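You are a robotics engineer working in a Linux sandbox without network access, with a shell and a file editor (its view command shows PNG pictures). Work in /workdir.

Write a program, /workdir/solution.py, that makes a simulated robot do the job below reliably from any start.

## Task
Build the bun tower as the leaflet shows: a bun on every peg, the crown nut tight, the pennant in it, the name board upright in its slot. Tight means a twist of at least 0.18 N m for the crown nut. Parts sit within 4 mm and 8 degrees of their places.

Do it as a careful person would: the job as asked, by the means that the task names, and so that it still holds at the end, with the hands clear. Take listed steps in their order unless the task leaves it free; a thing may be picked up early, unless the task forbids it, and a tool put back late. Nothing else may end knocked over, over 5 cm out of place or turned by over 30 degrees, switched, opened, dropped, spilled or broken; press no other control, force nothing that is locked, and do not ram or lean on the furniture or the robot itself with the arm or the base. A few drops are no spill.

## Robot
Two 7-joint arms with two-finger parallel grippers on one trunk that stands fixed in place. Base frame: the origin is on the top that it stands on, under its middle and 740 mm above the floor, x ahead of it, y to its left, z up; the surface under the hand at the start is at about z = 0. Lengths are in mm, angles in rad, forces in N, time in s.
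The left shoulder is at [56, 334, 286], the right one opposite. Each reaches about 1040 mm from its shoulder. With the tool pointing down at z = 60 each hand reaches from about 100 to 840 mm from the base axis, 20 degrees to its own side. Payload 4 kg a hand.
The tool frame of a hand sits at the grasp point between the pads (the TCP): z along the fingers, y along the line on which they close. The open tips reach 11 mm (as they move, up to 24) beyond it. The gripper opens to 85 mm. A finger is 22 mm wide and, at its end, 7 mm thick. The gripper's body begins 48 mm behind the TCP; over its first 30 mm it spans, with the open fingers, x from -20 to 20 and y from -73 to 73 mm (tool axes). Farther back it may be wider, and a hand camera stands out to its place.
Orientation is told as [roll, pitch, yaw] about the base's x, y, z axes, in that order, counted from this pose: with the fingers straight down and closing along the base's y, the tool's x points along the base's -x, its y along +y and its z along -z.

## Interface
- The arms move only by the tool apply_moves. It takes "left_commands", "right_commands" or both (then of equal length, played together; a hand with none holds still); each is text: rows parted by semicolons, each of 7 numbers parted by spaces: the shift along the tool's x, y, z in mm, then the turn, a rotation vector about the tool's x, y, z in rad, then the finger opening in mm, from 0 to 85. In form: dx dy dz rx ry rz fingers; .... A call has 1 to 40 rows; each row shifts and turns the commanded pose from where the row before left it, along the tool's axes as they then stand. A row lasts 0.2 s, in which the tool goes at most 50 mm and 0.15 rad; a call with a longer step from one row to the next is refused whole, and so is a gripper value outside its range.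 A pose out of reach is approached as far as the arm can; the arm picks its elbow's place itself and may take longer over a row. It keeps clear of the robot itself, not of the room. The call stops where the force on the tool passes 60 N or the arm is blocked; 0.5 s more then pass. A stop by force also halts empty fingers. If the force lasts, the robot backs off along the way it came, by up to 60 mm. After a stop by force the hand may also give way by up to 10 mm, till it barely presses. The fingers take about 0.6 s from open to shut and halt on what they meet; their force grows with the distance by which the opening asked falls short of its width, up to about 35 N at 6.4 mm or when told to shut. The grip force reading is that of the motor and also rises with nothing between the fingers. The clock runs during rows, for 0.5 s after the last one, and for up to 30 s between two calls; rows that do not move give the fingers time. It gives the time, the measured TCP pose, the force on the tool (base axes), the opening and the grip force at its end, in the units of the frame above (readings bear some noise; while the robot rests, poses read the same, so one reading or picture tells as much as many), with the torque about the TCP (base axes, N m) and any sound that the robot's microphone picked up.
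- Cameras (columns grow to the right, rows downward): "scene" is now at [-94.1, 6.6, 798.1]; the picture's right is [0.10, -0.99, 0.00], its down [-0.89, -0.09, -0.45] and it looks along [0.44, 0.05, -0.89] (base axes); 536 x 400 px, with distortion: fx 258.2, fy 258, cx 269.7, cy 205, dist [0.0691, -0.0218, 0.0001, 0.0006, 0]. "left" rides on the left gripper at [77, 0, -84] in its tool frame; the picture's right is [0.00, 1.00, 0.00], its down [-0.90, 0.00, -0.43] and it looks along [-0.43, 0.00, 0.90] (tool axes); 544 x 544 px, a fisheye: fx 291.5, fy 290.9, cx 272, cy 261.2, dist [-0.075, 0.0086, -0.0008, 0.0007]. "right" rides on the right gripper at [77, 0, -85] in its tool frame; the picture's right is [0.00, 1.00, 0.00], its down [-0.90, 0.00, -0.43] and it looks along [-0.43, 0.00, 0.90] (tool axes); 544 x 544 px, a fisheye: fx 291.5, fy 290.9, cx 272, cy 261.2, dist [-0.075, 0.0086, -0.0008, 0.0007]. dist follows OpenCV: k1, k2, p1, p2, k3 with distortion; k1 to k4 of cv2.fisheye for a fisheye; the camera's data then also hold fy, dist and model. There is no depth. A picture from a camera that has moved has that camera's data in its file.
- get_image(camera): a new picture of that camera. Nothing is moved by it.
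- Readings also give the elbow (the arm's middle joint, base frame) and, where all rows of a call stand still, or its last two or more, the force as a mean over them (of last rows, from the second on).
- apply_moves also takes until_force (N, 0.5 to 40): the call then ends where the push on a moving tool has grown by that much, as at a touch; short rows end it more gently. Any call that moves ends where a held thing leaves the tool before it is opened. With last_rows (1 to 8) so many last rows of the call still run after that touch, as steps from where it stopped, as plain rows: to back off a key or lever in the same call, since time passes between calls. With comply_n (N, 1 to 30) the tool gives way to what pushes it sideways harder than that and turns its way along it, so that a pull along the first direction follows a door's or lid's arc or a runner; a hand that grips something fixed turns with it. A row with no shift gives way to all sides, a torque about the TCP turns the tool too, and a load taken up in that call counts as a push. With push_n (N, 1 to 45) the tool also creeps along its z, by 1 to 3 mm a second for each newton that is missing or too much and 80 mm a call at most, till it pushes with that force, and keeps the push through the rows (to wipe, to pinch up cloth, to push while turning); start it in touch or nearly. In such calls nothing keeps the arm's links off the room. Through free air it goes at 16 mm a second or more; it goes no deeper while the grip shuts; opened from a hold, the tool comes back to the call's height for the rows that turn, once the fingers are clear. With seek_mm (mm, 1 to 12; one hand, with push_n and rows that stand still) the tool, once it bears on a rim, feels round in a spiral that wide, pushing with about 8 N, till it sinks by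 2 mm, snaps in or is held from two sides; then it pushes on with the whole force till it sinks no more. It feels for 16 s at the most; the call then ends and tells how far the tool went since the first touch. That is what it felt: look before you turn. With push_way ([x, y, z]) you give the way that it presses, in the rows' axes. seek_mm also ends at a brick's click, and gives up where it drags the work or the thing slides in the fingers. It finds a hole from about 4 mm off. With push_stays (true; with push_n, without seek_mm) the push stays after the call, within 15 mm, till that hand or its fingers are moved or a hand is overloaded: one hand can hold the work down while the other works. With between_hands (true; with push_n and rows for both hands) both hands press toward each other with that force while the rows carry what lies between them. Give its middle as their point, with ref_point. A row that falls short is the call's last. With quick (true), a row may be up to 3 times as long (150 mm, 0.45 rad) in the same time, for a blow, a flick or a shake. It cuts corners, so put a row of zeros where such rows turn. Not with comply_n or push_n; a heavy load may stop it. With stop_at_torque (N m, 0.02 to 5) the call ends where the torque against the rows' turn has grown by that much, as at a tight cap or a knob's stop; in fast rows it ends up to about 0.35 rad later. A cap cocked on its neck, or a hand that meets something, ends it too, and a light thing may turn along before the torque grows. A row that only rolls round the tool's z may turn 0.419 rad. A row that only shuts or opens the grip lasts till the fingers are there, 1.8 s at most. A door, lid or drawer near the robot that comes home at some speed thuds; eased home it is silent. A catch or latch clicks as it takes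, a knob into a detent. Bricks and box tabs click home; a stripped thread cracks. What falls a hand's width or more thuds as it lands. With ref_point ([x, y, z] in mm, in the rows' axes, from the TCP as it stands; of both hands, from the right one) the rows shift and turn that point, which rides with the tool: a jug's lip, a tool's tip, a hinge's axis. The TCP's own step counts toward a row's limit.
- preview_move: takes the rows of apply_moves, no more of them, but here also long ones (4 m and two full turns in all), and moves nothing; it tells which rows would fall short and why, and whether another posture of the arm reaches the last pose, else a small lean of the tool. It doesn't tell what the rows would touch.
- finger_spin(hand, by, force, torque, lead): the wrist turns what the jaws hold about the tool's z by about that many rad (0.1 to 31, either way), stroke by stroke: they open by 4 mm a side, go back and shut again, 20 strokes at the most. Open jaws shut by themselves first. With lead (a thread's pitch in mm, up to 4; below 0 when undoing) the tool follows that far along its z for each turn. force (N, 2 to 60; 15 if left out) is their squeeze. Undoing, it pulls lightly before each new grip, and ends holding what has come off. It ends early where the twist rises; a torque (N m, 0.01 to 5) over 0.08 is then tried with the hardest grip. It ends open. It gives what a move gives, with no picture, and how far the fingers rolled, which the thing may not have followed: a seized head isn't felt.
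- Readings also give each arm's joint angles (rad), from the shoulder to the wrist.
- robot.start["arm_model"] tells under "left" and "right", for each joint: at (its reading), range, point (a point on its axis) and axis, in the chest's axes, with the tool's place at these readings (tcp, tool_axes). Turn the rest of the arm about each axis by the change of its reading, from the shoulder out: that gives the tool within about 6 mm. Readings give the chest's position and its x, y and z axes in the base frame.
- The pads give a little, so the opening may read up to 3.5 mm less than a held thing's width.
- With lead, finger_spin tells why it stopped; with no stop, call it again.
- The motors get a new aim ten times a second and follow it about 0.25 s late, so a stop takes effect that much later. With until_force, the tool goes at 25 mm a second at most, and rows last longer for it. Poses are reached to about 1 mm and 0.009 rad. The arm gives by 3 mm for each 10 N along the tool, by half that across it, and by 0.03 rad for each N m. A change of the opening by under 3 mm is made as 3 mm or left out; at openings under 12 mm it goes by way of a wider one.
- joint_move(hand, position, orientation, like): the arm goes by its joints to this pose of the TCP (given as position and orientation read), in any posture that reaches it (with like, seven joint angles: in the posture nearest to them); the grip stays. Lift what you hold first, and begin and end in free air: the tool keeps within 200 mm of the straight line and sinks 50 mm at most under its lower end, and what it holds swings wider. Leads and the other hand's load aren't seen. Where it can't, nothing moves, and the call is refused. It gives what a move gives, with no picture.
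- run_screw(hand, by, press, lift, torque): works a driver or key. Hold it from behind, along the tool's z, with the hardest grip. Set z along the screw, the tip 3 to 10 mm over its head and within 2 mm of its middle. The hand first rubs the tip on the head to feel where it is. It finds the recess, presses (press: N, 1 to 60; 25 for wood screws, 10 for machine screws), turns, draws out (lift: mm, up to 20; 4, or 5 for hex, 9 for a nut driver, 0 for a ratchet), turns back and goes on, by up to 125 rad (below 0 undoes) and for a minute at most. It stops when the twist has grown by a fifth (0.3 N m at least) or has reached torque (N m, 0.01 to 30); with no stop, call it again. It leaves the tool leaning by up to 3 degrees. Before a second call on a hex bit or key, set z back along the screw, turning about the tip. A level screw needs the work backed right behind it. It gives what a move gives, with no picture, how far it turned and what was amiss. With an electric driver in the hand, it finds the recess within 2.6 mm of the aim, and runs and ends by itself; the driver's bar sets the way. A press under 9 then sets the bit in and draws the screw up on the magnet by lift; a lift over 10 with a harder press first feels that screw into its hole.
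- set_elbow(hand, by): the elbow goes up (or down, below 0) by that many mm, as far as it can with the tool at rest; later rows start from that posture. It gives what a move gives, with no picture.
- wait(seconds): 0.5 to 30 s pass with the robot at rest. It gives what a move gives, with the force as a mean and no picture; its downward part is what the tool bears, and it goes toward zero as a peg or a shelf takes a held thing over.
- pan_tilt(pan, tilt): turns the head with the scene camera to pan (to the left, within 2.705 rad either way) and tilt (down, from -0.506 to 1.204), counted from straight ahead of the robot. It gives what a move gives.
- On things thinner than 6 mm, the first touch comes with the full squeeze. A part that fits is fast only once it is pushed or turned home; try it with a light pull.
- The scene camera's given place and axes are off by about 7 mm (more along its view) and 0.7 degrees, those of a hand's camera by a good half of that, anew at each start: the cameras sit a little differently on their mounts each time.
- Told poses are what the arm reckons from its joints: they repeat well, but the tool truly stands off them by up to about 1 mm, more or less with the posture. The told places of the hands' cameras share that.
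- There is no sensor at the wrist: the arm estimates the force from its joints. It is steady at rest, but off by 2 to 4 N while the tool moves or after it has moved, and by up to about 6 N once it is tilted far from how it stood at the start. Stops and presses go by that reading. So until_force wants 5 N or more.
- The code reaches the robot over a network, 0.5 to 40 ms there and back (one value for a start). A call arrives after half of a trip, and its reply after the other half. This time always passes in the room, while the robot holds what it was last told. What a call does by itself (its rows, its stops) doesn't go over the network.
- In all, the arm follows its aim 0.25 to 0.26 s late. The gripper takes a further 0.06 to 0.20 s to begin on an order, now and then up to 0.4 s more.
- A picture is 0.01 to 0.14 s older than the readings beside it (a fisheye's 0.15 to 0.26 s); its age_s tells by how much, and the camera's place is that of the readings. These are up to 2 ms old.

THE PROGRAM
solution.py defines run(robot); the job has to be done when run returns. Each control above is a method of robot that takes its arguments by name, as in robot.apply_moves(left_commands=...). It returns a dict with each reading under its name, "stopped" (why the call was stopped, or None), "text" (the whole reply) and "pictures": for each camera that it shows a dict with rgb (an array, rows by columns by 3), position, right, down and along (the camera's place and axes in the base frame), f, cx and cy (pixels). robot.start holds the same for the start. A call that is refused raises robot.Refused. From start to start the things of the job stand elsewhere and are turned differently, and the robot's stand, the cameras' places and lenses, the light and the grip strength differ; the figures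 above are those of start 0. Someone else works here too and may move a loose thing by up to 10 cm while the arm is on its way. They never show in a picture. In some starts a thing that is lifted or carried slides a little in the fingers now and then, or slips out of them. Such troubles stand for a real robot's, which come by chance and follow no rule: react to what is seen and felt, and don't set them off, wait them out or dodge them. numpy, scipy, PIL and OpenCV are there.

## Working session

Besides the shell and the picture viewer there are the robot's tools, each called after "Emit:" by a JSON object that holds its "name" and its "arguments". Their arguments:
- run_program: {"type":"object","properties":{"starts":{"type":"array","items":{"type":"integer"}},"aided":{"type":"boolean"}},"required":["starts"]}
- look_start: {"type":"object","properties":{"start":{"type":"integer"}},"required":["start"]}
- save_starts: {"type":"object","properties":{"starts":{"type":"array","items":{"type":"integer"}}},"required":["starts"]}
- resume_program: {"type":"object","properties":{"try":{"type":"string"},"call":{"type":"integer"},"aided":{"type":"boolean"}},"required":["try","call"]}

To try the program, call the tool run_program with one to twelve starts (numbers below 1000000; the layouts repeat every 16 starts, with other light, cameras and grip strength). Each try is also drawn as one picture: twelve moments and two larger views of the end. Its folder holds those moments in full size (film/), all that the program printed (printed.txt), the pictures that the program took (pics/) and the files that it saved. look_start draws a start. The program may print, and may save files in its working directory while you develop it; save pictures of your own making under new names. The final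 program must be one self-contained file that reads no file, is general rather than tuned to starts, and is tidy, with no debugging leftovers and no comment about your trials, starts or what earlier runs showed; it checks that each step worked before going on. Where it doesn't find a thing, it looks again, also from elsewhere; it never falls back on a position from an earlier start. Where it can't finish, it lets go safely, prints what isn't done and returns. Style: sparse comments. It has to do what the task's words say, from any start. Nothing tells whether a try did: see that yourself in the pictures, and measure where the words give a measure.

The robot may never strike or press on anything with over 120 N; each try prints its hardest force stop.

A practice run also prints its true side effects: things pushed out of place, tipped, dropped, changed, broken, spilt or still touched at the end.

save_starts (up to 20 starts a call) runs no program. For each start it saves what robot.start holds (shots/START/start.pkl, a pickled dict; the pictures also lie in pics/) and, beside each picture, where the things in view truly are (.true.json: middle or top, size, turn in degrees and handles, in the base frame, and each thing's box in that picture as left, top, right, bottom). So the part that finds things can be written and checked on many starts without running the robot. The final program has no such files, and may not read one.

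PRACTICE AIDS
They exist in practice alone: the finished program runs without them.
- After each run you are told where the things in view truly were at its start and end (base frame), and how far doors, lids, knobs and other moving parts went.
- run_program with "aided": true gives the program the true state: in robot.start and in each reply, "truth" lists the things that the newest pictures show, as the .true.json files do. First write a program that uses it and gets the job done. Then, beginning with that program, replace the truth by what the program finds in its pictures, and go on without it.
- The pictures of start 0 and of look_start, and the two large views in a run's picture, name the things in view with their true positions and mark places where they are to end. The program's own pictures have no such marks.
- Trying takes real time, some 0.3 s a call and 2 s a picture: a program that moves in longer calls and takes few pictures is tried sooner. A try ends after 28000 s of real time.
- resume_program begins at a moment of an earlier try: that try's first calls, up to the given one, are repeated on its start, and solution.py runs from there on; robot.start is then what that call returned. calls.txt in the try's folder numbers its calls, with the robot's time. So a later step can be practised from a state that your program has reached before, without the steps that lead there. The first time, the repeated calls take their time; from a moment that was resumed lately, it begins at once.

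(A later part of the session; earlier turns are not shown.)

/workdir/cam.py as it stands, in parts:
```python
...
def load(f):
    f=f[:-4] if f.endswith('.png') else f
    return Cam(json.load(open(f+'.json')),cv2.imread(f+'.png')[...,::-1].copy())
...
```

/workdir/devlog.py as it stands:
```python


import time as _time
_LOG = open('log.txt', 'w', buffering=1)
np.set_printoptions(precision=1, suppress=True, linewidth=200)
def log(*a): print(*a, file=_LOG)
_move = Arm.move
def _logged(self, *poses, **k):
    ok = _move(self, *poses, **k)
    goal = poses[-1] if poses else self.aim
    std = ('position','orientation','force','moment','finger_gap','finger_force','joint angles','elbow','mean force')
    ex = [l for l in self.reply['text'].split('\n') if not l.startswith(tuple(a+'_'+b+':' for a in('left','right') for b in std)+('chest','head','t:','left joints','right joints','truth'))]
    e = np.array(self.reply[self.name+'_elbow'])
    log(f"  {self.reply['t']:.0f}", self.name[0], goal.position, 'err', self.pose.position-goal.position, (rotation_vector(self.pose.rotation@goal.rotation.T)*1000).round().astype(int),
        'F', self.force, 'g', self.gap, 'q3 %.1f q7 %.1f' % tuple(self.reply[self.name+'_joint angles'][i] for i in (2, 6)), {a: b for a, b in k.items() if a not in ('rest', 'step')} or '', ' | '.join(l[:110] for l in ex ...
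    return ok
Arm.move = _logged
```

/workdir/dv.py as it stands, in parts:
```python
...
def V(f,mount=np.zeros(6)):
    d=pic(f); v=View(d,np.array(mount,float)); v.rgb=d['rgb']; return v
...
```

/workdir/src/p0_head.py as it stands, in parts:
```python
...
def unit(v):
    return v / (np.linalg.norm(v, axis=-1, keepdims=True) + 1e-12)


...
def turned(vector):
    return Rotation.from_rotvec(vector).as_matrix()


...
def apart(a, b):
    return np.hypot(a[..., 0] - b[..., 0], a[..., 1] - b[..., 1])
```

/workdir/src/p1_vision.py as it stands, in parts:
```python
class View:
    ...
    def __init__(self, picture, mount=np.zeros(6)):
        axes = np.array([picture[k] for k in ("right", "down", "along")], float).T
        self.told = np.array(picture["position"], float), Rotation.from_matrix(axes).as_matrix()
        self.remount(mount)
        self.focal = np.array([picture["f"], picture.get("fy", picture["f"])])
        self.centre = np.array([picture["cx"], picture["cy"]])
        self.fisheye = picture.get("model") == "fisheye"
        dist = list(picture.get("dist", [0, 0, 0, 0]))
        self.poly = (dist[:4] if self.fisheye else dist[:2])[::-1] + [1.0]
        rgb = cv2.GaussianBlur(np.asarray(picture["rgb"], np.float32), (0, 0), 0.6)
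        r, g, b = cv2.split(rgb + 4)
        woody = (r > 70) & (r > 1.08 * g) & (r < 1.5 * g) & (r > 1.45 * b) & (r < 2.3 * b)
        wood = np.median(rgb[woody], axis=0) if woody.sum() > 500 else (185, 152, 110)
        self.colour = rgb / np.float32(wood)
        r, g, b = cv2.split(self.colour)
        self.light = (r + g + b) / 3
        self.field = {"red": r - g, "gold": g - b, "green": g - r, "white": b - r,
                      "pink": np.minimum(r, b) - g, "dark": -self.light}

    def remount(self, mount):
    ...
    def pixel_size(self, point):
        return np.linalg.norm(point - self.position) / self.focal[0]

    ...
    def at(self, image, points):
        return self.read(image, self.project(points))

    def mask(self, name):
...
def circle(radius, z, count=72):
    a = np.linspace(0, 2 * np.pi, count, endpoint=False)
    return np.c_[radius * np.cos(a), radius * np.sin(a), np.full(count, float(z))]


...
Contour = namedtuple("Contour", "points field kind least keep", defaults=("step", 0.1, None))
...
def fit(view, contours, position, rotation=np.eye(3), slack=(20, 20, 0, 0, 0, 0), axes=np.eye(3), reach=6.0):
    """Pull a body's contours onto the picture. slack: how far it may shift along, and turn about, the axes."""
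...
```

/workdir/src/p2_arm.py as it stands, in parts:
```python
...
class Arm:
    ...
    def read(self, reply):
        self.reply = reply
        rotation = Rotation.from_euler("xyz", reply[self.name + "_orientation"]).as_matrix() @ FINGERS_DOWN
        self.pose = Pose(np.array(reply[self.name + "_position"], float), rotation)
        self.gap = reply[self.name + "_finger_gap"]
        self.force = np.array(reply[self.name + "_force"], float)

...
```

Emit:
{"name": "run_program", "arguments": {"starts": [3,15,9,6]}}

```text
start 3: the program ran to its end; ended at 43 s after 20 calls; force stops 0; side effects: none; picture: runs/014_start3/film.png
truly, at the start (base frame, mm): bun tower base middle [195.0, -65.0, 92.0], turned -84.0 degrees; wide tower tier middle [271.0, -305.0, 26.0], turned -87.0 degrees; small tower tier middle [471.0, -399.0, 26.0], turned -85.0 degrees; model bun middle [61.0, 172.0, 16.0], turned -4.0 degrees; model bun middle [425.0, -105.0, 16.0], turned 31.0 degrees; model bun middle [231.0, 138.0, 16.0], turned 74.0 degrees; model bun middle [326.0, 343.0, 16.0], turned -172.0 degrees; model bun middle [400.0, 8.0, 16.0], turned -33.0 degrees; model bun middle [354.0, 118.0, 16.0], turned -15.0 degrees; model bun middle [458.0, 338.0, 16.0], turned -64.0 degrees; model bun middle [216.0, 339.0, 16.0], turned -26.0 degrees; model bun middle [489.0, 152.0, 16.0], turned 67.0 degrees; model bun middle [208.0, 227.0, 16.0], turned 179.0 degrees; model bun middle [465.0, 263.0, 16.0], turned 54.0 degrees; model bun middle [380.0, 261.0, 16.0], turned -58.0 degrees; pennant middle [437.0, -305.0, 43.0], turned -3.0 degrees
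truly, at the end (base frame, mm): bun tower base middle [195.0, -65.0, 92.0], turned -84.0 degrees; wide tower tier middle [271.0, -305.0, 26.0], turned -87.0 degrees; small tower tier middle [471.0, -399.0, 26.0], turned -85.0 degrees; model bun middle [61.0, 172.0, 16.0], turned -4.0 degrees; model bun middle [425.0, -105.0, 16.0], turned 31.0 degrees; model bun middle [231.0, 138.0, 16.0], turned 74.0 degrees; model bun middle [326.0, 343.0, 16.0], turned -172.0 degrees; model bun middle [400.0, 8.0, 16.0], turned -33.0 degrees; model bun middle [354.0, 118.0, 16.0], turned -15.0 degrees; model bun middle [458.0, 338.0, 16.0], turned -64.0 degrees; model bun middle [216.0, 339.0, 16.0], turned -26.0 degrees; model bun middle [489.0, 152.0, 16.0], turned 67.0 degrees; model bun middle [208.0, 227.0, 16.0], turned 179.0 degrees; model bun middle [465.0, 263.0, 16.0], turned 54.0 degrees; model bun middle [380.0, 261.0, 16.0], turned -58.0 degrees; pennant middle [437.0, -305.0, 43.0], turned -3.0 degrees

start 15: the program ran to its end; ended at 51 s after 21 calls; force stops 0; side effects: none; picture: runs/014_start15/film.png
truly, at the start (base frame, mm): bun tower base middle [273.0, -572.0, 92.0], turned -90.0 degrees; wide tower tier middle [43.0, -778.0, 26.0], turned 4.0 degrees; small tower tier middle [291.0, -926.0, 26.0], turned -16.0 degrees; model bun middle [36.0, -579.0, 16.0], turned -157.0 degrees; model bun middle [5.0, -156.0, 16.0], turned -37.0 degrees; model bun middle [443.0, -318.0, 16.0], turned 77.0 degrees; model bun middle [456.0, -200.0, 16.0], turned 7.0 degrees; model bun middle [164.0, -404.0, 16.0], turned -24.0 degrees; model bun middle [307.0, -389.0, 16.0], turned 89.0 degrees; model bun middle [205.0, -264.0, 16.0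], turned -50.0 degrees; model bun middle [170.0, -177.0, 16.0], turned -118.0 degrees; model bun middle [236.0, -83.0, 16.0], turned 86.0 degrees; model bun middle [341.0, -122.0, 16.0], turned -54.0 degrees; model bun middle [4.0, -498.0, 16.0], turned 139.0 degrees; model bun middle [315.0, -310.0, 16.0], turned -148.0 degrees; pennant middle [290.0, -807.0, 43.0], turned 16.0 degrees
truly, at the end (base frame, mm): bun tower base middle [273.0, -572.0, 92.0], turned -90.0 degrees; wide tower tier middle [43.0, -778.0, 26.0], turned 4.0 degrees; small tower tier middle [291.0, -926.0, 26.0], turned -16.0 degrees; model bun middle [36.0, -579.0, 16.0], turned -157.0 degrees; model bun middle [5.0, -156.0, 16.0], turned -37.0 degrees; model bun middle [443.0, -318.0, 16.0], turned 77.0 degrees; model bun middle [456.0, -200.0, 16.0], turned 7.0 degrees; model bun middle [164.0, -404.0, 16.0], turned -24.0 degrees; model bun middle [307.0, -389.0, 16.0], turned 89.0 degrees; model bun middle [205.0, -264.0, 16.0], turned -50.0 degrees; model bun middle [170.0, -177.0, 16.0], turned -118.0 degrees; model bun middle [236.0, -83.0, 16.0], turned 86.0 degrees; model bun middle [341.0, -122.0, 16.0], turned -54.0 degrees; model bun middle [4.0, -498.0, 16.0], turned 139.0 degrees; model bun middle [315.0, -310.0, 16.0], turned -148.0 degrees; pennant middle [290.0, -807.0, 43.0], turned 16.0 degrees

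start 9: the program ran to its end; ended at 51 s after 21 calls; force stops 0; side effects: none; picture: runs/014_start9/film.png
truly, at the start (base frame, mm): bun tower base middle [374.0, -291.0, 92.0], turned -94.0 degrees; wide tower tier middle [83.0, -549.0, 26.0], turned 47.0 degrees; small tower tier middle [464.0, -673.0, 26.0], turned -155.0 degrees; model bun middle [174.0, -164.0, 16.0], turned 135.0 degrees; model bun middle [305.0, -106.0, 16.0], turned -2.0 degrees; model bun middle [120.0, 128.0, 16.0], turned -81.0 degrees; model bun middle [211.0, 116.0, 16.0], turned -117.0 degrees; model bun middle [348.0, 180.0, 16.0], turned -130.0 degrees; model bun middle [343.0, 33.0, 16.0], turned -164.0 degrees; model bun middle [434.0, -60.0, 16.0], turned -60.0 degrees; model bun middle [215.0, 194.0, 16.0], turned -162.0 degrees; model bun middle [580.0, 41.0, 16.0], turned -130.0 degrees; model bun middle [126.0, -44.0, 16.0], turned -26.0 degrees; model bun middle [213.0, -71.0, 16.0], turned 52.0 degrees; model bun middle [494.0, 87.0, 16.0], turned 66.0 degrees; pennant middle [369.0, -533.0, 43.0], turned -25.0 degrees
truly, at the end (base frame, mm): bun tower base middle [374.0, -291.0, 92.0], turned -94.0 degrees; wide tower tier middle [83.0, -549.0, 26.0], turned 47.0 degrees; small tower tier middle [464.0, -673.0, 26.0], turned -155.0 degrees; model bun middle [174.0, -164.0, 16.0], turned 135.0 degrees; model bun middle [305.0, -106.0, 16.0], turned -2.0 degrees; model bun middle [120.0, 128.0, 16.0], turned -81.0 degrees; model bun middle [211.0, 116.0, 16.0], turned -117.0 degrees; model bun middle [348.0, 180.0, 16.0], turned -130.0 degrees; model bun middle [343.0, 33.0, 16.0], turned -164.0 degrees; model bun middle [434.0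, -60.0, 16.0], turned -60.0 degrees; model bun middle [215.0, 194.0, 16.0], turned -162.0 degrees; model bun middle [580.0, 41.0, 16.0], turned -130.0 degrees; model bun middle [126.0, -44.0, 16.0], turned -26.0 degrees; model bun middle [213.0, -71.0, 16.0], turned 52.0 degrees; model bun middle [494.0, 87.0, 16.0], turned 66.0 degrees; pennant middle [369.0, -533.0, 43.0], turned -25.0 degrees

start 6: the program ran to its end; ended at 42 s after 20 calls; force stops 0; side effects: none; picture: runs/014_start6/film.png
truly, at the start (base frame, mm): bun tower base middle [382.0, -3.0, 92.0], turned -95.0 degrees; wide tower tier middle [167.0, -204.0, 26.0], turned -93.0 degrees; small tower tier middle [323.0, -404.0, 26.0], turned 153.0 degrees; model bun middle [145.0, -36.0, 16.0], turned -17.0 degrees; model bun middle [222.0, 87.0, 16.0], turned 8.0 degrees; model bun middle [309.0, 336.0, 16.0], turned -120.0 degrees; model bun middle [386.0, 154.0, 16.0], turned 103.0 degrees; model bun middle [302.0, -150.0, 16.0], turned -175.0 degrees; model bun middle [215.0, 258.0, 16.0], turned 52.0 degrees; model bun middle [336.0, 256.0, 16.0], turned 3.0 degrees; model bun middle [329.0, 453.0, 16.0], turned -58.0 degrees; model bun middle [490.0, 141.0, 16.0], turned -80.0 degrees; model bun middle [486.0, 224.0, 16.0], turned 4.0 degrees; model bun middle [194.0, 404.0, 16.0], turned 39.0 degrees; model bun middle [572.0, 298.0, 16.0], turned -174.0 degrees; pennant middle [475.0, -282.0, 43.0], turned -11.0 degrees
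truly, at the end (base frame, mm): bun tower base middle [382.0, -3.0, 92.0], turned -95.0 degrees; wide tower tier middle [167.0, -204.0, 26.0], turned -93.0 degrees; small tower tier middle [323.0, -404.0, 26.0], turned 153.0 degrees; model bun middle [145.0, -36.0, 16.0], turned -17.0 degrees; model bun middle [222.0, 87.0, 16.0], turned 8.0 degrees; model bun middle [309.0, 336.0, 16.0], turned -120.0 degrees; model bun middle [386.0, 154.0, 16.0], turned 103.0 degrees; model bun middle [302.0, -150.0, 16.0], turned -175.0 degrees; model bun middle [215.0, 258.0, 16.0], turned 52.0 degrees; model bun middle [336.0, 256.0, 16.0], turned 3.0 degrees; model bun middle [329.0, 453.0, 16.0], turned -58.0 degrees; model bun middle [490.0, 141.0, 16.0], turned -80.0 degrees; model bun middle [486.0, 224.0, 16.0], turned 4.0 degrees; model bun middle [194.0, 404.0, 16.0], turned 39.0 degrees; model bun middle [572.0, 298.0, 16.0], turned -174.0 degrees; pennant middle [475.0, -282.0, 43.0], turned -11.0 degrees
```

```bash
cd /workdir; ls runs; cat runs/*_start15/log.txt runs/*_start3/log.txt | cut -c1-250
```

```text
002_start1
003_start0
004_start0
005_start0
006_start0
007_start0
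008_start0
009_start0
010_start0
011_start0
012_start0
013_start0
014_start15
014_start3
014_start6
014_start9
  1 l [543.7  -1.9 345. ] err [-0.3  0.2  0.1] [0 0 0] F [-0.1 -0.7 -0.9] g 85.1 q3 -0.2 q7 2.5  
  2 r [ 433.5 -553.2  345. ] err [-0.1  0.4  0.3] [-2 -2  0] F [-0.5  1.   1.8] g 85.1 q3 0.6 q7 -2.4  
  11 l [402.3  69.8 340. ] err [0.6 0.2 0.1] [2 1 0] F [0.9 0.3 0.3] g 85.1 q3 0.8 q7 -2.0  
  15 l [593.9 249.3 320. ] err [0.8 0.3 0. ] [ 1  4 -4] F [ 1.1  0.4 -0.1] g 85.1 q3 0.5 q7 0.2  
  19 l [432.4 405.5 340. ] err [ 1.2  0.5 -0.3] [-1 -2 -1] F [ 0.5 -0.3  0. ] g 85.1 q3 0.2 q7 2.2  
  23 l [167.  715.4 380. ] err [1.7 0.8 0.8] [-2  2 -1] F [ 2.4 -0.3  0.3] g 85.1 q3 0.8 q7 1.7  
  34 r [321.1  -1.  340. ] err [-0.5 -0.2 -0.1] [-3  2  5] F [-1.2 -0.3  2.1] g 85.1 q3 -0.9 q7 1.9  
  38 r [537.4 -37.3 320. ] err [-1.1  0.2 -0.4] [-5 -1  6] F [-2.4  1.   1.9] g 85.1 q3 -0.3 q7 0.2  
  44 r [ 440. -330.  340.] err [0.6 0.3 0. ] [-4 -1  3] F [0.6 1.2 1.4] g 85.1 q3 0.3 q7 -1.9  
  47 r [ 503.3 -601.8  320. ] err [0.7 0.2 0.1] [-1 -2 -2] F [-1.4 -0.1  0.7] g 85.1 q3 0.2 q7 0.1  
  51 r [ 232.4 -668.7  340. ] err [ 0.2  0.4 -0.4] [ 2 -1  3] F [-0.3  0.9  2.4] g 85.1 q3 0.1 q7 2.0  
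  1 l [427.5 171.1 345. ] err [ 0.  -0.1  0. ] [-2 -2  2] F [0.6 1.  0.5] g 85.1 q3 -0.5 q7 2.6  
  2 r [ 489.7 -236.5  345. ] err [-0.1 -0.2  0.1] [ 0 -2  2] F [-0.4  0.7 -0.1] g 85.1 q3 -1.3 q7 2.4  
  10 l [402.3  69.8 340. ] err [-0.2  0.   0.1] [-2  0  1] F [-0.5  0.7  0. ] g 85.1 q3 0.1 q7 -2.3  
  14 l [593.9 249.3 320. ] err [ 0.4  0.4 -0.1] [0 0 1] F [-0.6  0.2  0.4] g 85.1 q3 -0.1 q7 -0.0  
  19 l [432.4 405.5 340. ] err [ 0.6 -0.5 -0.3] [ 3  3 -2] F [0.4 1.  0.6] g 85.1 q3 -0.4 q7 2.1  
  23 l [167.  715.4 380. ] err [ 0.5  0.4 -0.2] [-3 -3 -3] F [-0.1  0.6  0. ] g 85.1 q3 0.2 q7 1.6  
  26 r [321.1  -1.  340. ] err [-0.7 -0.4  0. ] [-2 -2  2] F [-0.9  0.9  1. ] g 85.1 q3 -1.2 q7 1.8  
  30 r [537.4 -37.3 320. ] err [-0.8 -0.4 -0.3] [-2  1  2] F [-0.1  1.4  0.8] g 85.1 q3 -0.5 q7 0.1  
  36 r [ 440. -330.  340.] err [ 0.   0.4 -0.1] [ 4  4 -1] F [ 0.7  1.9 -0.2] g 85.1 q3 0.1 q7 -2.0  
  39 r [ 503.3 -601.8  320. ] err [0.2 0.2 0.1] [ 0  0 -6] F [-1.1  0.9 -0.1] g 85.1 q3 -0.0 q7 -0.0  
  43 r [ 232.4 -668.7  340. ] err [-0.2  0.3  0.3] [ 0 -3  3] F [0.2 0.  1.9] g 85.1 q3 -0.2 q7 2.0  
```

```bash
cd /workdir
python3 - <<'EOF'
s=open('/workdir/src/p1_vision.py').read()
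s=s.replace('''        self.field = {"red": r - g, "gold": g - b, "green": g - r, "white": b - r,
                      "pink": np.minimum(r, b) - g, "dark": -self.light}
''','''        pairs = {"red": (r, g), "gold": (g, b), "green": (g, r), "white": (b, r), "pink": (np.minimum(r, b), g)}
        self.field = {name: 2 * (more - less) / (more + less + 0.2) for name, (more, less) in pairs.items()}
        self.field["dark"] = -np.log(self.light + 0.15)
''')
open('/workdir/src/p1_vision.py','w').write(s)
EOF
cat > src/p3_find.py <<'EOF'
def top_view(view, image, z, cell):
    """The picture as seen from straight above, for things at height z; and the place of each of its cells."""
    half = min(1.3 * (view.position[2] - z) + 60, 540)
    ticks = np.arange(-half, half, cell)
    grid = np.stack(np.meshgrid(view.position[0] + ticks, view.position[1] + ticks, z, indexing="ij"), -1)[:, :, 0]
    return view.at(image, grid), grid


def ring_mean(image, inner, outer, cell):
    ticks = cell * np.arange(-(outer // cell) - 1, outer // cell + 2)
    radius = np.hypot(*np.meshgrid(ticks, ticks))
    kernel = np.clip(0.5 + np.minimum(radius - inner, outer - radius) / cell, 0, 1)
    return cv2.filter2D(image, -1, np.float32(kernel / kernel.sum()))


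def peaks(score, grid, least, spacing):
    size = int(spacing / (grid[1, 0, 0] - grid[0, 0, 0]))
    found = (score > least) & (score == ndimage.maximum_filter(score, 2 * size + 1))
    return grid[found][np.argsort(-score[found])][:30]


def share_of(view, name, points):
    return float(view.at(view.mask(name), points).mean())
EOF
cat > t9.py <<'EOF'
from dv import *
import sys,time
def truth(n):
    T={}
    for c in ('scene','left','right'):
        for t in json.load(open(f'shots/{n%16}/pics/000_{c}.true.json'))['things']: T[tuple(t['centre'])]=t
    return list(T.values())
def ba(obs,prior=(5,5,5,8,8,8)):
    keys=sorted(set(o[1] for o in obs)); idx=np.array([keys.index(o[1]) for o in obs])
    P=np.array([o[0].told[0] for o in obs]); A=np.array([o[0].told[1] for o in obs])
    ray=np.array([unit(o[2]-o[0].position)@o[0].axes for o in obs]); z=np.array([o[2][2] for o in obs])
    sig=np.array([np.hypot(.4,.3*o[0].pixel_size(o[2])) for o in obs]); w=sig**-2
    def res(m,per=False):
        p=P+A@m[:3]; d=np.einsum('nij,nj->ni',A,ray@turned(m[3:]/1000).T)
        xy=(p+d*((z-p[:,2])/d[:,2])[:,None])[:,:2]
        mean=np.stack([np.bincount(idx,w*xy[:,k])/np.bincount(idx,w) for k in (0,1)],1)
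        if per: return xy-mean[idx],dict(zip(keys,mean))
        return np.r_[((xy-mean[idx])/sig[:,None]).ravel(),m/prior]
    s=least_squares(res,np.zeros(6)); s=least_squares(res,s.x,loss='cauchy',f_scale=1.5)
    return s.x,*res(s.x,True),np.sqrt(np.diag(np.linalg.inv(s.jac.T@s.jac)))
if __name__=='__main__':
  for n in (3,15,9,6):
    T=truth(n); B=np.array([t['centre'] for t in T if 'model' in t['name']])
    for hand in ('left','right'):
        O={'line':[],'step':[],'peak':[]}; fp=[]
        for f in sorted(glob.glob(f'runs/014_start{n}/pics/*{hand}.png')):
            v=V(f); red,grid=top_view(v,v.field['red'],28.8,1.5)
            sc=ring_mean(red,-9,11.5,1.5)-ring_mean(red,13,16,1.5)
            sc*=ring_mean(v.at(v.mask('white'),grid),13,17,1.5)>.3
            for p in peaks(sc,grid,.06,20):
                b=p*[1,1,0]
                a=share_of(v,'white',circle(17,22)+b); o=share_of(v,'white',circle(34,12)+b); rr=share_of(v,'red',np.vstack([circle(k,29) for k in (2,5,8)])+b)
                k=np.argmin(apart(B,p)); good=apart(B[k],p)<16
                r1=fit(v,[Contour(circle(10.75,28.8),'red','line',.03)],b,slack=(3,3,0,0,0,0),reach=2)
                r2=fit(v,[Contour(circle(11.6,28.8),'red','step',.08)],b,slack=(3,3,0,0,0,0),reach=2)
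                fp.append((good,round(v.pixel_size(p),1),round(a,2),round(o,2),round(rr,2),round(r1.share,2),round(r2.share,2)))
                if good and v.pixel_size(p)<1.9:
                    if r1.share>.6: O['line'].append((v,k,r1.position+[0,0,28.8]))
                    if r2.share>.6: O['step'].append((v,k,r2.position+[0,0,28.8]))
                    O['peak'].append((v,k,p))
        for kind,obs in O.items():
            if len(obs)<3: continue
            m,r,L,sd=ba(obs); e=np.array([L[k]-B[k][:2] for k in L])
            print(n,hand,kind,len(obs),m.round(1),'res',np.median(abs(r)).round(2),r.std().round(2),'truth',e.mean(0).round(1),e.std(0).round(1),sd.round(1) if kind=='step' else '')
        fp=np.array(fp); g=fp[fp[:,0]>0]
        print('   true pct5/50/95',np.percentile(g[:,1:],[5,50,95],axis=0).round(2).tolist()); print('   false',[x[1:] for x in fp[(fp[:,0]==0)&(fp[:,3]<.5)].tolist()])
EOF
python3 t9.py
```

```text
3 left line 18 [  3.7   3.4   5.1  -1.5   2.3 -10.2] res 0.06 0.08 truth [0.1 0.4] [0.2 0.2] 
3 left step 33 [  3.1   4.5   3.9  -0.    3.9 -10.6] res 0.15 0.3 truth [0.3 0.3] [0.4 0.3] [1.1 0.9 0.5 2.2 2.4 1.4]
3 left peak 35 [ 2.2  4.9  3.7  0.9  6.2 -9.9] res 0.22 0.36 truth [0.2 0.4] [0.5 0.4] 
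   true pct5/50/95 [[1.29, 0.84, 0.0, 0.21, 0.29, 0.54], [1.4, 1.0, 0.0, 0.35, 0.54, 0.88], [2.0, 1.0, 0.13, 0.5, 0.88, 1.0]]
   false [[2.3, 0.21, 0.36, 0.93, 0.12, 0.54], [2.0, 0.6, 0.47, 0.33, 0.58, 0.71], [1.5, 0.39, 0.43, 1.0, 0.33, 0.42], [1.5, 0.62, 0.46, 0.82, 0.38, 0.46], [2.2, 0.32, 0.4, 0.0, 0.0, 0.0], [2.1, 0.33, 0.44, 0.0, 0.0, 0.0], [2.2, 0.47, 0.42, 0.0, 0.0, 0.17], [2.1, 0.32, 0.44, 0.0, 0.0, 0.0], [2.0, 0.2, 0.43, 0.98, 0.21, 0.38], [1.6, 0.72, 0.44, 0.82, 0.33, 0.46], [2.4, 0.22, 0.19, 0.68, 0.46, 0.67], [2.0, 0.42, 0.22, 0.03, 0.0, 0.0], [2.0, 0.54, 0.45, 0.0, 0.0, 0.33], [2.5, 0.61, 0.45, 0.0, 0.08, 0.21], [2.3, 0.24, 0.14, 0.0, 0.17, 0.25], [1.8, 0.39, 0.42, 0.94, 0.42, 0.33], [2.4, 0.31, 0.13, 0.0, 0.0, 0.17], [1.9, 0.5, 0.33, 0.0, 0.12, 0.21], [2.6, 0.3, 0.14, 0.0, 0.0, 0.17], [2.8, 0.22, 0.1, 0.0, 0.12, 0.17], [2.1, 0.2, 0.19, 0.0, 0.21, 0.12], [1.8, 0.35, 0.35, 0.0, 0.0, 0.25], [2.7, 0.49, 0.42, 0.0, 0.0, 0.0], [2.3, 0.54, 0.44, 0.0, 0.0, 0.12], [2.2, 0.24, 0.4, 0.0, 0.0, 0.17], [2.3, 0.42, 0.26, 0.0, 0.0, 0.0], [2.1, 0.37, 0.49, 0.0, 0.0, 0.0], [2.3, 0.33, 0.4, 0.0, 0.08, 0.17], [2.2, 0.24, 0.36, 0.0, 0.12, 0.17], [1.9, 0.57, 0.34, 0.0, 0.12, 0.25], [2.0, 0.54, 0.32, 0.0, 0.25, 0.33], [1.9, 0.95, 0.42, 0.0, 0.33, 0.58], [1.8, 0.42, 0.43, 0.0, 0.25, 0.38], [2.4, 0.63, 0.33, 0.0, 0.0, 0.12], [1.8, 0.57, 0.41, 0.0, 0.21, 0.21], [2.3, 0.23, 0.22, 0.0, 0.12, 0.21], [1.6, 0.4, 0.2, 0.0, 0.21, 0.21], [1.5, 0.55, 0.31, 0.0, 0.25, 0.21], [1.8, 0.47, 0.12, 0.0, 0.25, 0.25], [2.2, 0.43, 0.36, 0.0, 0.0, 0.25], [2.4, 0.47, 0.39, 0.0, 0.08, 0.21], [2.3, 0.38, 0.46, 0.0, 0.12, 0.21], [2.1, 0.56, 0.48, 0.0, 0.12, 0.25], [2.2, 0.52, 0.43, 0.0, 0.0, 0.17], [1.5, 0.02, 0.0, 0.0, 0.33, 1.0]]
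3 right step 22 [-0.5 -3.1  1.8  1.1  2.3  4. ] res 0.16 0.44 truth [-0.7 -2.1] [0.8 0.8] [1.1 1.2 0.9 3.1 2.3 2.4]
3 right peak 22 [-0.2 -3.   0.7  0.1  1.3  6. ] res 0.18 0.36 truth [-0.3 -1.5] [0.7 0.8] 
   true pct5/50/95 [[1.4, 0.97, 0.0, 0.2, 0.02, 0.62], [1.65, 1.0, 0.01, 0.4, 0.29, 0.75], [2.0, 1.0, 0.29, 0.48, 0.49, 0.99]]
   false [[1.2, 0.44, 0.34, 0.37, 0.33, 0.5], [1.2, 0.65, 0.46, 0.61, 0.38, 0.42], [1.4, 0.53, 0.33, 0.96, 0.29, 0.38], [2.0, 0.5, 0.17, 0.78, 0.08, 0.33], [2.2, 0.29, 0.41, 0.85, 0.0, 0.29], [2.3, 0.36, 0.13, 0.0, 0.0, 0.0], [2.4, 0.35, 0.21, 0.0, 0.0, 0.0], [2.0, 0.62, 0.22, 0.14, 0.46, 0.67], [1.8, 0.59, 0.38, 0.71, 0.0, 0.17], [1.5, 0.44, 0.07, 0.08, 0.0, 0.0], [2.1, 0.38, 0.46, 0.06, 0.33, 0.62], [2.2, 0.28, 0.42, 0.27, 0.17, 0.46], [2.4, 0.33, 0.42, 0.17, 0.0, 0.25], [2.2, 0.28, 0.27, 0.92, 0.21, 0.17], [1.7, 0.53, 0.41, 1.0, 0.29, 0.67], [2.2, 0.23, 0.36, 0.84, 0.38, 0.33], [2.2, 0.3, 0.3, 0.0, 0.0, 0.0], [2.4, 0.33, 0.27, 0.0, 0.0, 0.0], [1.8, 0.29, 0.1, 1.0, 0.21, 0.67], [1.3, 0.66, 0.41, 0.54, 0.29, 0.38], [1.5, 0.4, 0.36, 0.16, 0.25, 0.5], [1.7, 0.74, 0.47, 0.71, 0.33, 0.46], [2.0, 0.62, 0.45, 0.97, 0.25, 0.71], [2.2, 0.44, 0.45, 0.98, 0.12, 0.67], [2.3, 0.64, 0.3, 0.65, 0.12, 0.54], [1.8, 0.52, 0.32, 0.21, 0.0, 0.46], [2.8, 0.4, 0.28, 0.0, 0.0, 0.0], [2.6, 0.33, 0.15, 0.0, 0.0, 0.0], [2.3, 0.7, 0.4, 0.96, 0.0, 0.54], [1.6, 0.89, 0.39, 0.75, 0.29, 0.29], [1.8, 0.07, 0.19, 0.65, 0.38, 0.38], [1.4, 0.45, 0.36, 0.07, 0.25, 0.21], [1.4, 0.28, 0.24, 0.08, 0.12, 0.21], [2.1, 0.38, 0.26, 0.29, 0.08, 0.12], [2.0, 0.2, 0.31, 0.4, 0.21, 0.29], [1.7, 0.34, 0.11, 0.0, 0.0, 0.29], [2.2, 0.34, 0.46, 0.0, 0.0, 0.0], [2.2, 0.36, 0.43, 0.0, 0.0, 0.0], [2.0, 0.36, 0.24, 0.23, 0.0, 0.0], [2.2, 0.44, 0.46, 0.87, 0.54, 0.42], [2.4, 0.67, 0.48, 1.0, 0.33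, 0.79], [1.7, 0.63, 0.34, 0.0, 0.25, 0.58], [1.9, 0.31, 0.23, 0.0, 0.0, 0.0], [2.5, 0.28, 0.49, 0.0, 0.0, 0.0], [1.5, 0.26, 0.18, 0.0, 0.0, 0.25], [1.6, 0.66, 0.35, 0.07, 0.12, 0.29], [2.0, 0.38, 0.46, 0.0, 0.0, 0.0], [1.6, 0.54, 0.4, 0.05, 0.0, 0.21], [1.6, 0.28, 0.13, 0.0, 0.0, 0.17], [2.7, 0.35, 0.12, 0.0, 0.12, 0.25]]
15 left step 3 [ 7.9  0.6 -0.8 -1.1  3.5  1.1] res 0.03 0.02 truth [2.9 2.5] [0.2 1. ] [3.6 3.6 4.9 6.2 9.1 8.1]
15 left peak 3 [ 7.1  0.1 -1.  -0.4  3.6  1. ] res 0.02 0.02 truth [2.2 2.5] [0.4 0.8] 
   true pct5/50/95 [[1.4, 0.48, 0.0, 0.24, 0.15, 0.62], [1.6, 0.97, 0.0, 0.56, 0.29, 0.79], [2.3, 1.0, 0.2, 0.62, 0.66, 0.88]]
   false [[1.7, 0.27, 0.28, 0.0, 0.17, 0.29], [2.1, 0.64, 0.31, 0.56, 0.25, 0.38], [1.7, 0.53, 0.46, 0.0, 0.25, 0.25], [2.2, 0.39, 0.24, 0.0, 0.0, 0.0], [1.5, 0.37, 0.3, 0.0, 0.21, 0.21], [1.6, 0.36, 0.4, 0.0, 0.0, 0.25], [1.5, 0.27, 0.1, 0.0, 0.25, 0.42], [1.6, 0.36, 0.25, 0.0, 0.25, 0.21], [1.7, 0.62, 0.44, 0.0, 0.0, 0.0], [1.8, 0.3, 0.31, 0.0, 0.17, 0.38], [1.4, 0.69, 0.42, 0.0, 0.0, 0.12], [1.5, 0.33, 0.18, 0.0, 0.08, 0.33], [1.5, 0.32, 0.12, 0.0, 0.12, 0.17], [2.5, 0.17, 0.14, 0.0, 0.12, 0.38], [1.7, 0.55, 0.49, 0.0, 0.25, 0.25], [2.1, 0.39, 0.49, 0.0, 0.29, 0.38], [2.0, 0.62, 0.39, 0.0, 0.21, 0.38], [1.9, 0.41, 0.39, 0.0, 0.17, 0.38], [1.9, 0.24, 0.19, 0.0, 0.17, 0.21], [2.2, 0.45, 0.27, 0.0, 0.21, 0.33], [1.7, 0.38, 0.3, 0.0, 0.25, 0.29], [1.9, 0.45, 0.29, 0.0, 0.21, 0.29], [1.6, 0.44, 0.4, 0.0, 0.33, 0.33], [1.3, 0.3, 0.15, 0.0, 0.12, 0.33], [2.0, 0.23, 0.25, 0.0, 0.21, 0.33], [2.4, 0.41, 0.29, 0.0, 0.0, 0.29], [2.0, 0.49, 0.27, 0.0, 0.0, 0.25], [2.0, 0.13, 0.27, 0.0, 0.29, 0.25], [2.1, 0.75, 0.47, 0.0, 0.0, 0.0], [1.9, 0.46, 0.36, 0.0, 0.33, 0.29], [1.9, 0.15, 0.18, 0.0, 0.12, 0.21], [1.8, 0.53, 0.36, 0.0, 0.0, 0.5], [2.0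, 0.33, 0.31, 0.0, 0.17, 0.29], [1.7, 0.68, 0.23, 0.0, 0.17, 0.38], [2.3, 0.14, 0.23, 0.0, 0.33, 0.75], [1.6, 0.39, 0.3, 0.0, 0.21, 0.21], [2.0, 0.18, 0.23, 0.0, 0.21, 0.42], [1.8, 0.23, 0.34, 0.0, 0.17, 0.25], [1.5, 0.26, 0.34, 0.0, 0.17, 0.21], [1.8, 0.17, 0.45, 0.17, 0.29, 0.58], [1.9, 0.44, 0.4, 0.0, 0.21, 0.25], [1.5, 0.4, 0.43, 0.0, 0.25, 0.5], [1.4, 0.36, 0.37, 0.0, 0.12, 0.25], [1.8, 0.47, 0.22, 0.0, 0.08, 0.21], [1.8, 0.41, 0.41, 0.0, 0.17, 0.21], [1.4, 0.45, 0.35, 0.0, 0.0, 0.12], [1.5, 0.41, 0.4, 0.0, 0.21, 0.21], [1.6, 0.57, 0.26, 0.0, 0.21, 0.21], [1.6, 0.64, 0.4, 0.0, 0.21, 0.21], [1.5, 0.51, 0.34, 0.0, 0.12, 0.21], [1.5, 0.58, 0.33, 0.0, 0.21, 0.21], [1.6, 0.6, 0.44, 0.0, 0.21, 0.21], [1.6, 0.6, 0.47, 0.0, 0.25, 0.21], [2.1, 0.3, 0.15, 0.0, 0.12, 0.25], [2.2, 0.12, 0.18, 0.0, 0.46, 0.42]]
15 right line 3 [0. 0. 0. 0. 0. 0.] res 0.0 0.0 truth [-2.8 -4.9] [1.9 1.8] 
15 right step 22 [ 0.4  3.   3.9 -3.7  0.6  2.9] res 0.25 0.48 truth [ 0.2 -0.2] [0.6 0.6] [1.  1.1 0.4 2.4 2.3 1.1]
15 right peak 23 [ 0.8  2.6  3.5 -4.9  0.4  1.2] res 0.25 0.64 truth [-0.  -0.4] [0.6 0.5] 
   true pct5/50/95 [[1.4, 0.92, 0.0, 0.28, 0.0, 0.5], [1.7, 1.0, 0.0, 0.45, 0.33, 0.71], [2.15, 1.0, 0.24, 0.58, 0.66, 0.92]]
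   false [[1.7, 0.0, 0.12, 1.0, 0.38, 0.62], [1.7, 0.14, 0.36, 1.0, 0.25, 0.38], [1.3, 0.32, 0.39, 0.21, 0.25, 0.29], [1.1, 0.64, 0.44, 0.18, 0.42, 0.42], [1.5, 0.56, 0.47, 0.2, 0.38, 0.46], [1.7, 0.58, 0.48, 0.73, 0.12, 0.29], [1.1, 0.84, 0.47, 0.91, 0.33, 0.35], [1.9, 0.29, 0.4, 0.93, 0.46, 0.58], [1.1, 0.45, 0.31, 0.91, 0.17, 0.2], [1.3, 0.42, 0.31, 0.0, 0.25, 0.38], [1.8, 0.58, 0.17, 0.88, 0.21, 0.38], [1.7, 0.61, 0.33, 0.77, 0.33, 0.25], [1.8, 0.25, 0.09, 0.0, 0.29, 0.58], [1.9, 0.32, 0.4, 0.0, 0.12, 0.33], [1.8, 0.32, 0.35, 0.0, 0.08, 0.25], [2.0, 0.49, 0.47, 0.0, 0.12, 0.17], [2.3, 0.48, 0.39, 0.0, 0.08, 0.17], [2.3, 0.57, 0.3, 0.0, 0.0, 0.21], [2.1, 0.34, 0.39, 0.0, 0.71, 0.42], [2.3, 0.57, 0.49, 0.0, 0.0, 0.17], [2.1, 0.3, 0.3, 0.0, 0.54, 0.42], [1.6, 0.43, 0.44, 0.0, 0.21, 0.21], [2.0, 0.19, 0.22, 0.0, 0.0, 0.46], [1.8, 0.6, 0.38, 0.0, 0.0, 0.0], [1.9, 0.21, 0.2, 0.0, 0.25, 0.33], [2.0, 0.48, 0.46, 0.0, 0.21, 0.54], [1.7, 0.63, 0.47, 0.0, 0.12, 0.21], [2.1, 0.5, 0.38, 0.0, 0.17, 0.25], [1.8, 0.59, 0.49, 0.0, 0.25, 0.29], [2.1, 0.49, 0.41, 0.0, 0.21, 0.25], [2.2, 0.44, 0.38, 0.0, 0.12, 0.21], [1.9, 0.2, 0.14, 0.0, 0.0, 0.33], [2.1, 0.61, 0.15, 0.0, 0.21, 0.21], [1.3, 0.42, 0.36, 0.0, 0.21, 0.29], [2.3, 0.45, 0.26, 0.0, 0.08, 0.29], [2.3, 0.42, 0.16, 0.11, 0.25, 0.54], [1.4, 0.27, 0.28, 0.0, 0.0, 0.17], [2.9, 0.32, 0.19, 0.0, 0.17, 0.29], [2.0, 0.31, 0.4, 0.0, 0.0, 0.0], [2.2, 0.37, 0.41, 0.0, 0.0, 0.0], [2.2, 0.36, 0.2, 0.0, 0.0, 0.0], [1.9, 0.27, 0.42, 0.0, 0.25, 0.42], [2.3, 0.19, 0.08, 0.0, 0.08, 0.17], [1.6, 0.44, 0.45, 0.0, 0.0, 0.38], [2.2, 0.33, 0.42, 0.0, 0.0, 0.0], [2.2, 0.33, 0.28, 0.0, 0.0, 0.0], [2.1, 0.17, 0.2, 0.0, 0.0, 0.21], [2.0, 0.32, 0.4, 0.0, 0.0, 0.0], [1.5, 0.37, 0.32, 0.19, 0.29, 0.38], [1.6, 0.29, 0.48, 0.02, 0.25, 0.54], [1.5, 0.7, 0.47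, 0.15, 0.38, 0.62], [1.5, 0.64, 0.45, 0.52, 0.46, 0.5], [1.5, 0.52, 0.27, 1.0, 0.21, 0.33], [1.9, 0.46, 0.46, 0.93, 0.33, 0.29]]
9 left step 22 [  1.   -0.2 -17.7   0.2  -3.4   3.3] res 0.16 0.23 truth [0.1 1. ] [0.4 0.8] [1.3 1.6 0.7 3.3 2.8 2.2]
9 left peak 23 [  0.7   0.  -17.4   0.6  -3.    4.5] res 0.18 0.3 truth [0.2 1.3] [0.5 0.7] 
   true pct5/50/95 [[1.32, 0.76, 0.0, 0.25, 0.02, 0.62], [1.5, 1.0, 0.0, 0.4, 0.29, 0.79], [1.87, 1.0, 0.24, 0.52, 0.61, 0.96]]
   false [[2.0, 0.09, 0.46, 1.0, 0.54, 0.58], [1.7, 0.39, 0.4, 0.27, 0.08, 0.25], [1.5, 0.75, 0.49, 0.21, 0.38, 0.46], [1.7, 0.32, 0.32, 0.93, 0.12, 0.25], [1.4, 0.54, 0.39, 1.0, 0.21, 0.54], [1.9, 0.45, 0.47, 0.96, 0.38, 0.58], [2.1, 0.33, 0.42, 0.0, 0.0, 0.0], [2.1, 0.09, 0.32, 0.49, 0.17, 0.54], [2.2, 0.5, 0.48, 0.11, 0.12, 0.42], [2.3, 0.24, 0.44, 0.99, 0.38, 0.25], [1.8, 0.35, 0.48, 0.0, 0.0, 0.0], [2.1, 0.21, 0.17, 0.0, 0.17, 0.54], [2.5, 0.63, 0.48, 0.0, 0.29, 0.25], [2.3, 0.29, 0.36, 0.0, 0.0, 0.0], [2.1, 0.72, 0.49, 0.66, 0.21, 0.29], [2.6, 0.54, 0.46, 0.0, 0.08, 0.42], [2.4, 0.23, 0.11, 0.0, 0.46, 0.42], [1.6, 0.29, 0.41, 0.0, 0.17, 0.17], [1.7, 0.38, 0.39, 0.0, 0.17, 0.42], [2.5, 0.37, 0.14, 0.0, 0.42, 0.58], [1.9, 0.32, 0.2, 0.0, 0.17, 0.25], [2.5, 0.31, 0.42, 0.0, 0.62, 0.62], [2.5, 0.79, 0.3, 0.0, 0.12, 0.25], [2.5, 0.35, 0.27, 0.0, 0.21, 0.46], [2.4, 0.47, 0.38, 0.0, 0.21, 0.29], [1.8, 0.39, 0.34, 0.0, 0.0, 0.21], [2.2, 0.24, 0.11, 0.0, 0.0, 0.12], [1.6, 0.29, 0.12, 0.0, 0.29, 0.42], [1.4, 0.32, 0.42, 1.0, 0.38, 0.29], [1.8, 0.32, 0.45, 0.0, 0.17, 0.21], [1.9, 0.55, 0.46, 0.0, 0.08, 0.25], [1.6, 0.32, 0.37, 0.0, 0.21, 0.21], [1.5, 0.91, 0.0, 0.26, 0.25, 0.79], [1.6, 0.57, 0.39, 0.0, 0.12, 0.21], [1.8, 0.62, 0.3, 0.0, 0.08, 0.21], [1.7, 0.58, 0.41, 0.0, 0.08, 0.17], [1.5, 0.62, 0.33, 0.0, 0.12, 0.25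], [1.7, 0.58, 0.4, 0.0, 0.21, 0.21], [1.6, 0.58, 0.36, 0.0, 0.17, 0.21], [1.8, 0.59, 0.39, 0.0, 0.17, 0.21], [1.6, 0.56, 0.32, 0.0, 0.17, 0.25], [1.6, 0.45, 0.46, 0.0, 0.08, 0.29], [2.4, 0.39, 0.43, 0.0, 0.17, 0.17]]
9 right line 7 [0. 0. 0. 0. 0. 0.] res 0.0 0.0 truth [-0.5 -0.9] [3.  1.5] 
9 right step 19 [ 1.8 -2.4  2.6  2.4 -3.7  7.6] res 0.03 0.32 truth [-0.3  0.5] [0.5 0.7] [1.5 1.9 1.5 4.5 2.9 2.1]
9 right peak 20 [ 2.8 -2.6  1.9  1.7 -5.4  8.2] res 0.11 0.27 truth [-0.2  1. ] [0.8 0.8] 
   true pct5/50/95 [[1.4, 0.97, 0.0, 0.23, 0.02, 0.58], [1.5, 1.0, 0.0, 0.4, 0.5, 0.75], [2.1, 1.0, 0.24, 0.5, 0.77, 1.0]]
   false [[1.7, 0.6, 0.36, 0.35, 0.42, 0.62], [1.8, 0.83, 0.46, 0.61, 0.5, 0.46], [2.1, 0.51, 0.44, 1.0, 0.33, 0.54], [2.3, 0.54, 0.3, 0.0, 0.38, 0.62], [2.4, 0.28, 0.29, 0.0, 0.0, 0.0], [2.3, 0.31, 0.12, 0.0, 0.0, 0.21], [2.1, 0.26, 0.17, 0.13, 0.29, 0.58], [2.1, 0.38, 0.45, 0.0, 0.0, 0.0], [2.4, 0.59, 0.37, 0.0, 0.33, 0.25], [2.2, 0.37, 0.26, 0.14, 0.38, 0.42], [2.2, 0.67, 0.42, 0.26, 0.17, 0.67], [1.9, 0.49, 0.34, 0.63, 0.21, 0.46], [2.3, 0.28, 0.43, 0.07, 0.42, 0.38], [2.3, 0.4, 0.46, 0.01, 0.12, 0.42], [1.8, 0.3, 0.47, 0.0, 0.08, 0.25], [1.7, 0.56, 0.44, 1.0, 0.5, 0.54], [2.1, 0.41, 0.43, 0.0, 0.17, 0.33], [1.9, 0.21, 0.25, 0.0, 0.0, 0.38], [1.4, 0.79, 0.41, 0.47, 0.17, 0.29], [2.2, 0.19, 0.48, 0.0, 0.08, 0.46], [1.4, 0.35, 0.3, 0.16, 0.25, 0.5], [2.6, 0.28, 0.43, 1.0, 0.21, 0.33], [1.5, 0.68, 0.47, 0.62, 0.29, 0.42], [1.8, 0.56, 0.41, 0.98, 0.25, 0.54], [2.3, 0.22, 0.06, 0.6, 0.08, 0.5], [2.0, 0.15, 0.27, 0.11, 0.54, 0.75], [2.0, 0.34, 0.32, 0.81, 0.42, 0.46], [1.4, 0.23, 0.33, 0.0, 0.0, 0.21], [2.2, 0.51, 0.41, 0.0, 0.0, 0.29], [2.0, 0.4, 0.39, 0.14, 0.46, 0.62], [2.1, 0.6, 0.4, 0.02, 0.12, 0.54], [2.0, 0.55, 0.39, 0.02, 0.42, 0.46], [1.9, 0.15, 0.49,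 0.99, 0.0, 0.54], [1.9, 0.47, 0.25, 0.02, 0.29, 0.54], [2.8, 0.29, 0.15, 0.0, 0.0, 0.21], [1.8, 0.58, 0.48, 0.0, 0.0, 0.25], [1.9, 0.55, 0.31, 0.08, 0.29, 0.46], [2.0, 0.48, 0.24, 0.0, 0.0, 0.0]]
6 left line 8 [-1.2 -0.8 -0.7  1.3 -1.2 -0.3] res 0.0 0.02 truth [-1.7 -1.2] [1.2 0.7] 
6 left step 35 [ 0.8  1.  -6.8 -0.3 -1.5 -5.4] res 0.21 0.3 truth [-1.2 -0.4] [0.7 0.5] [1.1 1.  0.5 2.4 2.4 1.2]
6 left peak 36 [ 0.9  0.7 -7.3 -1.1 -1.5 -5.8] res 0.2 0.41 truth [-1.4 -0.3] [0.6 0.6] 
   true pct5/50/95 [[1.4, 0.96, 0.0, 0.07, 0.27, 0.6], [1.5, 1.0, 0.0, 0.24, 0.42, 0.79], [1.8, 1.0, 0.02, 0.44, 0.73, 1.0]]
   false [[2.3, 0.58, 0.44, 0.22, 0.42, 0.67], [2.0, 0.49, 0.49, 0.53, 0.0, 0.5], [1.8, 0.68, 0.47, 0.83, 0.5, 0.42], [1.8, 0.42, 0.44, 1.0, 0.38, 0.46], [2.3, 0.33, 0.41, 0.0, 0.0, 0.0], [2.1, 0.24, 0.35, 0.0, 0.0, 0.0], [2.3, 0.53, 0.44, 0.0, 0.0, 0.46], [2.2, 0.32, 0.42, 0.0, 0.0, 0.0], [2.8, 0.36, 0.21, 0.0, 0.0, 0.0], [2.0, 0.18, 0.43, 0.97, 0.33, 0.42], [1.9, 0.47, 0.45, 0.15, 0.04, 0.29], [2.3, 0.41, 0.17, 0.97, 0.29, 0.46], [1.5, 0.45, 0.38, 1.0, 0.46, 0.71], [1.6, 0.74, 0.46, 0.86, 0.46, 0.46], [1.5, 0.63, 0.08, 1.0, 0.0, 0.21], [2.2, 0.37, 0.29, 0.0, 0.17, 0.17], [2.3, 0.39, 0.39, 0.0, 0.0, 0.0], [1.5, 0.63, 0.46, 0.47, 0.0, 0.21], [2.3, 0.39, 0.41, 0.0, 0.12, 0.21], [1.8, 0.35, 0.23, 0.0, 0.12, 0.21], [2.3, 0.77, 0.46, 0.0, 0.29, 0.42], [1.8, 0.39, 0.44, 1.0, 0.33, 0.25], [1.9, 0.34, 0.29, 0.56, 0.17, 0.29], [2.0, 0.43, 0.36, 0.0, 0.0, 0.38], [2.1, 0.31, 0.42, 0.0, 0.0, 0.0], [2.3, 0.44, 0.42, 0.0, 0.0, 0.0], [2.0, 0.41, 0.3, 0.0, 0.0, 0.0], [1.7, 0.26, 0.12, 0.0, 0.21, 0.42], [2.0, 0.38, 0.32, 0.0, 0.29, 0.46], [2.0, 0.92, 0.36, 0.0, 0.08, 0.5], [1.8, 0.39, 0.06, 0.0, 0.29, 0.5], [2.1, 0.61, 0.3, 0.0, 0.0, 0.33], [2.2, 0.21, 0.25, 0.0, 0.21, 0.21], [2.2, 0.41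, 0.13, 0.0, 0.21, 0.25], [2.2, 0.4, 0.33, 0.0, 0.0, 0.17], [2.0, 0.36, 0.25, 0.0, 0.0, 0.25], [2.6, 0.31, 0.42, 0.0, 0.0, 0.0], [2.4, 0.42, 0.44, 0.0, 0.0, 0.21]]
6 right line 4 [ 0.  -0.4  0.7  0.2  1.4 -0.6] res 0.0 0.02 truth [-5.7 -8.2] [0.2 0.2] 
6 right step 21 [ 7.4  3.5  1.9 -3.5  2.7 -2. ] res 0.06 0.22 truth [-0.5 -0.5] [0.8 0.6] [0.9 1.  0.8 2.3 1.7 2.2]
6 right peak 21 [ 7.4  2.3 -0.3 -6.5  2.8 -1.3] res 0.12 0.28 truth [-0.9  0.5] [0.8 0.8] 
   true pct5/50/95 [[1.4, 0.96, 0.0, 0.22, 0.18, 0.62], [1.6, 1.0, 0.0, 0.35, 0.38, 0.79], [1.89, 1.0, 0.14, 0.5, 0.71, 1.0]]
   false [[1.3, 0.43, 0.36, 0.09, 0.04, 0.38], [1.3, 0.63, 0.45, 0.61, 0.33, 0.46], [1.4, 0.41, 0.42, 1.0, 0.29, 0.5], [1.7, 0.35, 0.45, 0.13, 0.0, 0.0], [1.8, 0.33, 0.4, 0.0, 0.0, 0.0], [1.4, 0.29, 0.47, 0.0, 0.0, 0.25], [1.3, 0.28, 0.34, 0.52, 0.0, 0.25], [2.3, 0.67, 0.4, 0.0, 0.0, 0.0], [2.0, 0.4, 0.46, 0.0, 0.0, 0.0], [1.7, 0.57, 0.4, 0.76, 0.12, 0.42], [1.9, 0.2, 0.29, 0.5, 0.21, 0.21], [1.7, 0.7, 0.38, 0.37, 0.42, 0.5], [1.7, 0.5, 0.41, 1.0, 0.46, 0.71], [2.3, 0.33, 0.24, 0.0, 0.0, 0.0], [2.5, 0.44, 0.46, 0.0, 0.21, 0.62], [2.3, 0.36, 0.39, 0.0, 0.0, 0.0], [1.6, 0.51, 0.03, 0.01, 0.0, 0.0], [2.0, 0.35, 0.47, 0.03, 0.0, 0.0], [1.3, 0.57, 0.47, 0.62, 0.21, 0.38], [1.3, 0.68, 0.47, 0.1, 0.5, 0.38], [1.7, 0.27, 0.31, 0.0, 0.0, 0.08], [1.5, 0.35, 0.31, 0.09, 0.0, 0.42], [1.7, 0.68, 0.48, 0.64, 0.33, 0.42], [2.1, 0.63, 0.47, 0.93, 0.17, 0.62], [2.6, 0.16, 0.46, 0.96, 0.29, 0.46], [1.9, 0.4, 0.41, 0.0, 0.0, 0.0], [2.6, 0.31, 0.42, 0.0, 0.0, 0.38], [2.1, 0.32, 0.44, 0.0, 0.0, 0.0], [2.4, 0.34, 0.42, 0.0, 0.0, 0.0], [2.2, 0.31, 0.42, 0.0, 0.0, 0.0], [2.4, 0.68, 0.25, 1.0, 0.17, 0.79], [1.9, 0.6, 0.46, 0.77, 0.25, 0.38], [1.5, 0.41, 0.37, 0.0, 0.46, 0.42], [2.3, 0.44, 0.35, 0.29, 0.12, 0.21], [1.7, 0.66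, 0.26, 0.63, 0.21, 0.29], [1.5, 0.3, 0.22, 0.05, 0.21, 0.29], [1.9, 0.58, 0.42, 0.06, 0.25, 0.62], [2.1, 0.26, 0.33, 0.51, 0.12, 0.29], [2.0, 0.26, 0.18, 0.52, 0.12, 0.17], [2.1, 0.2, 0.13, 0.0, 0.0, 0.0], [2.1, 0.47, 0.43, 0.0, 0.04, 0.46], [2.1, 0.64, 0.28, 1.0, 0.54, 0.71], [2.1, 0.65, 0.45, 0.91, 0.25, 0.58], [2.3, 0.45, 0.18, 0.08, 0.29, 0.38], [1.9, 0.38, 0.11, 0.0, 0.0, 0.0], [1.5, 0.33, 0.26, 0.03, 0.29, 0.42], [2.2, 0.29, 0.24, 0.0, 0.0, 0.0], [2.1, 0.34, 0.13, 0.0, 0.0, 0.0], [1.5, 0.34, 0.26, 0.08, 0.12, 0.38], [1.5, 0.47, 0.33, 0.15, 0.04, 0.21], [1.6, 0.25, 0.0, 0.0, 0.0, 0.12], [2.0, 0.4, 0.49, 0.0, 0.0, 0.0]]
```

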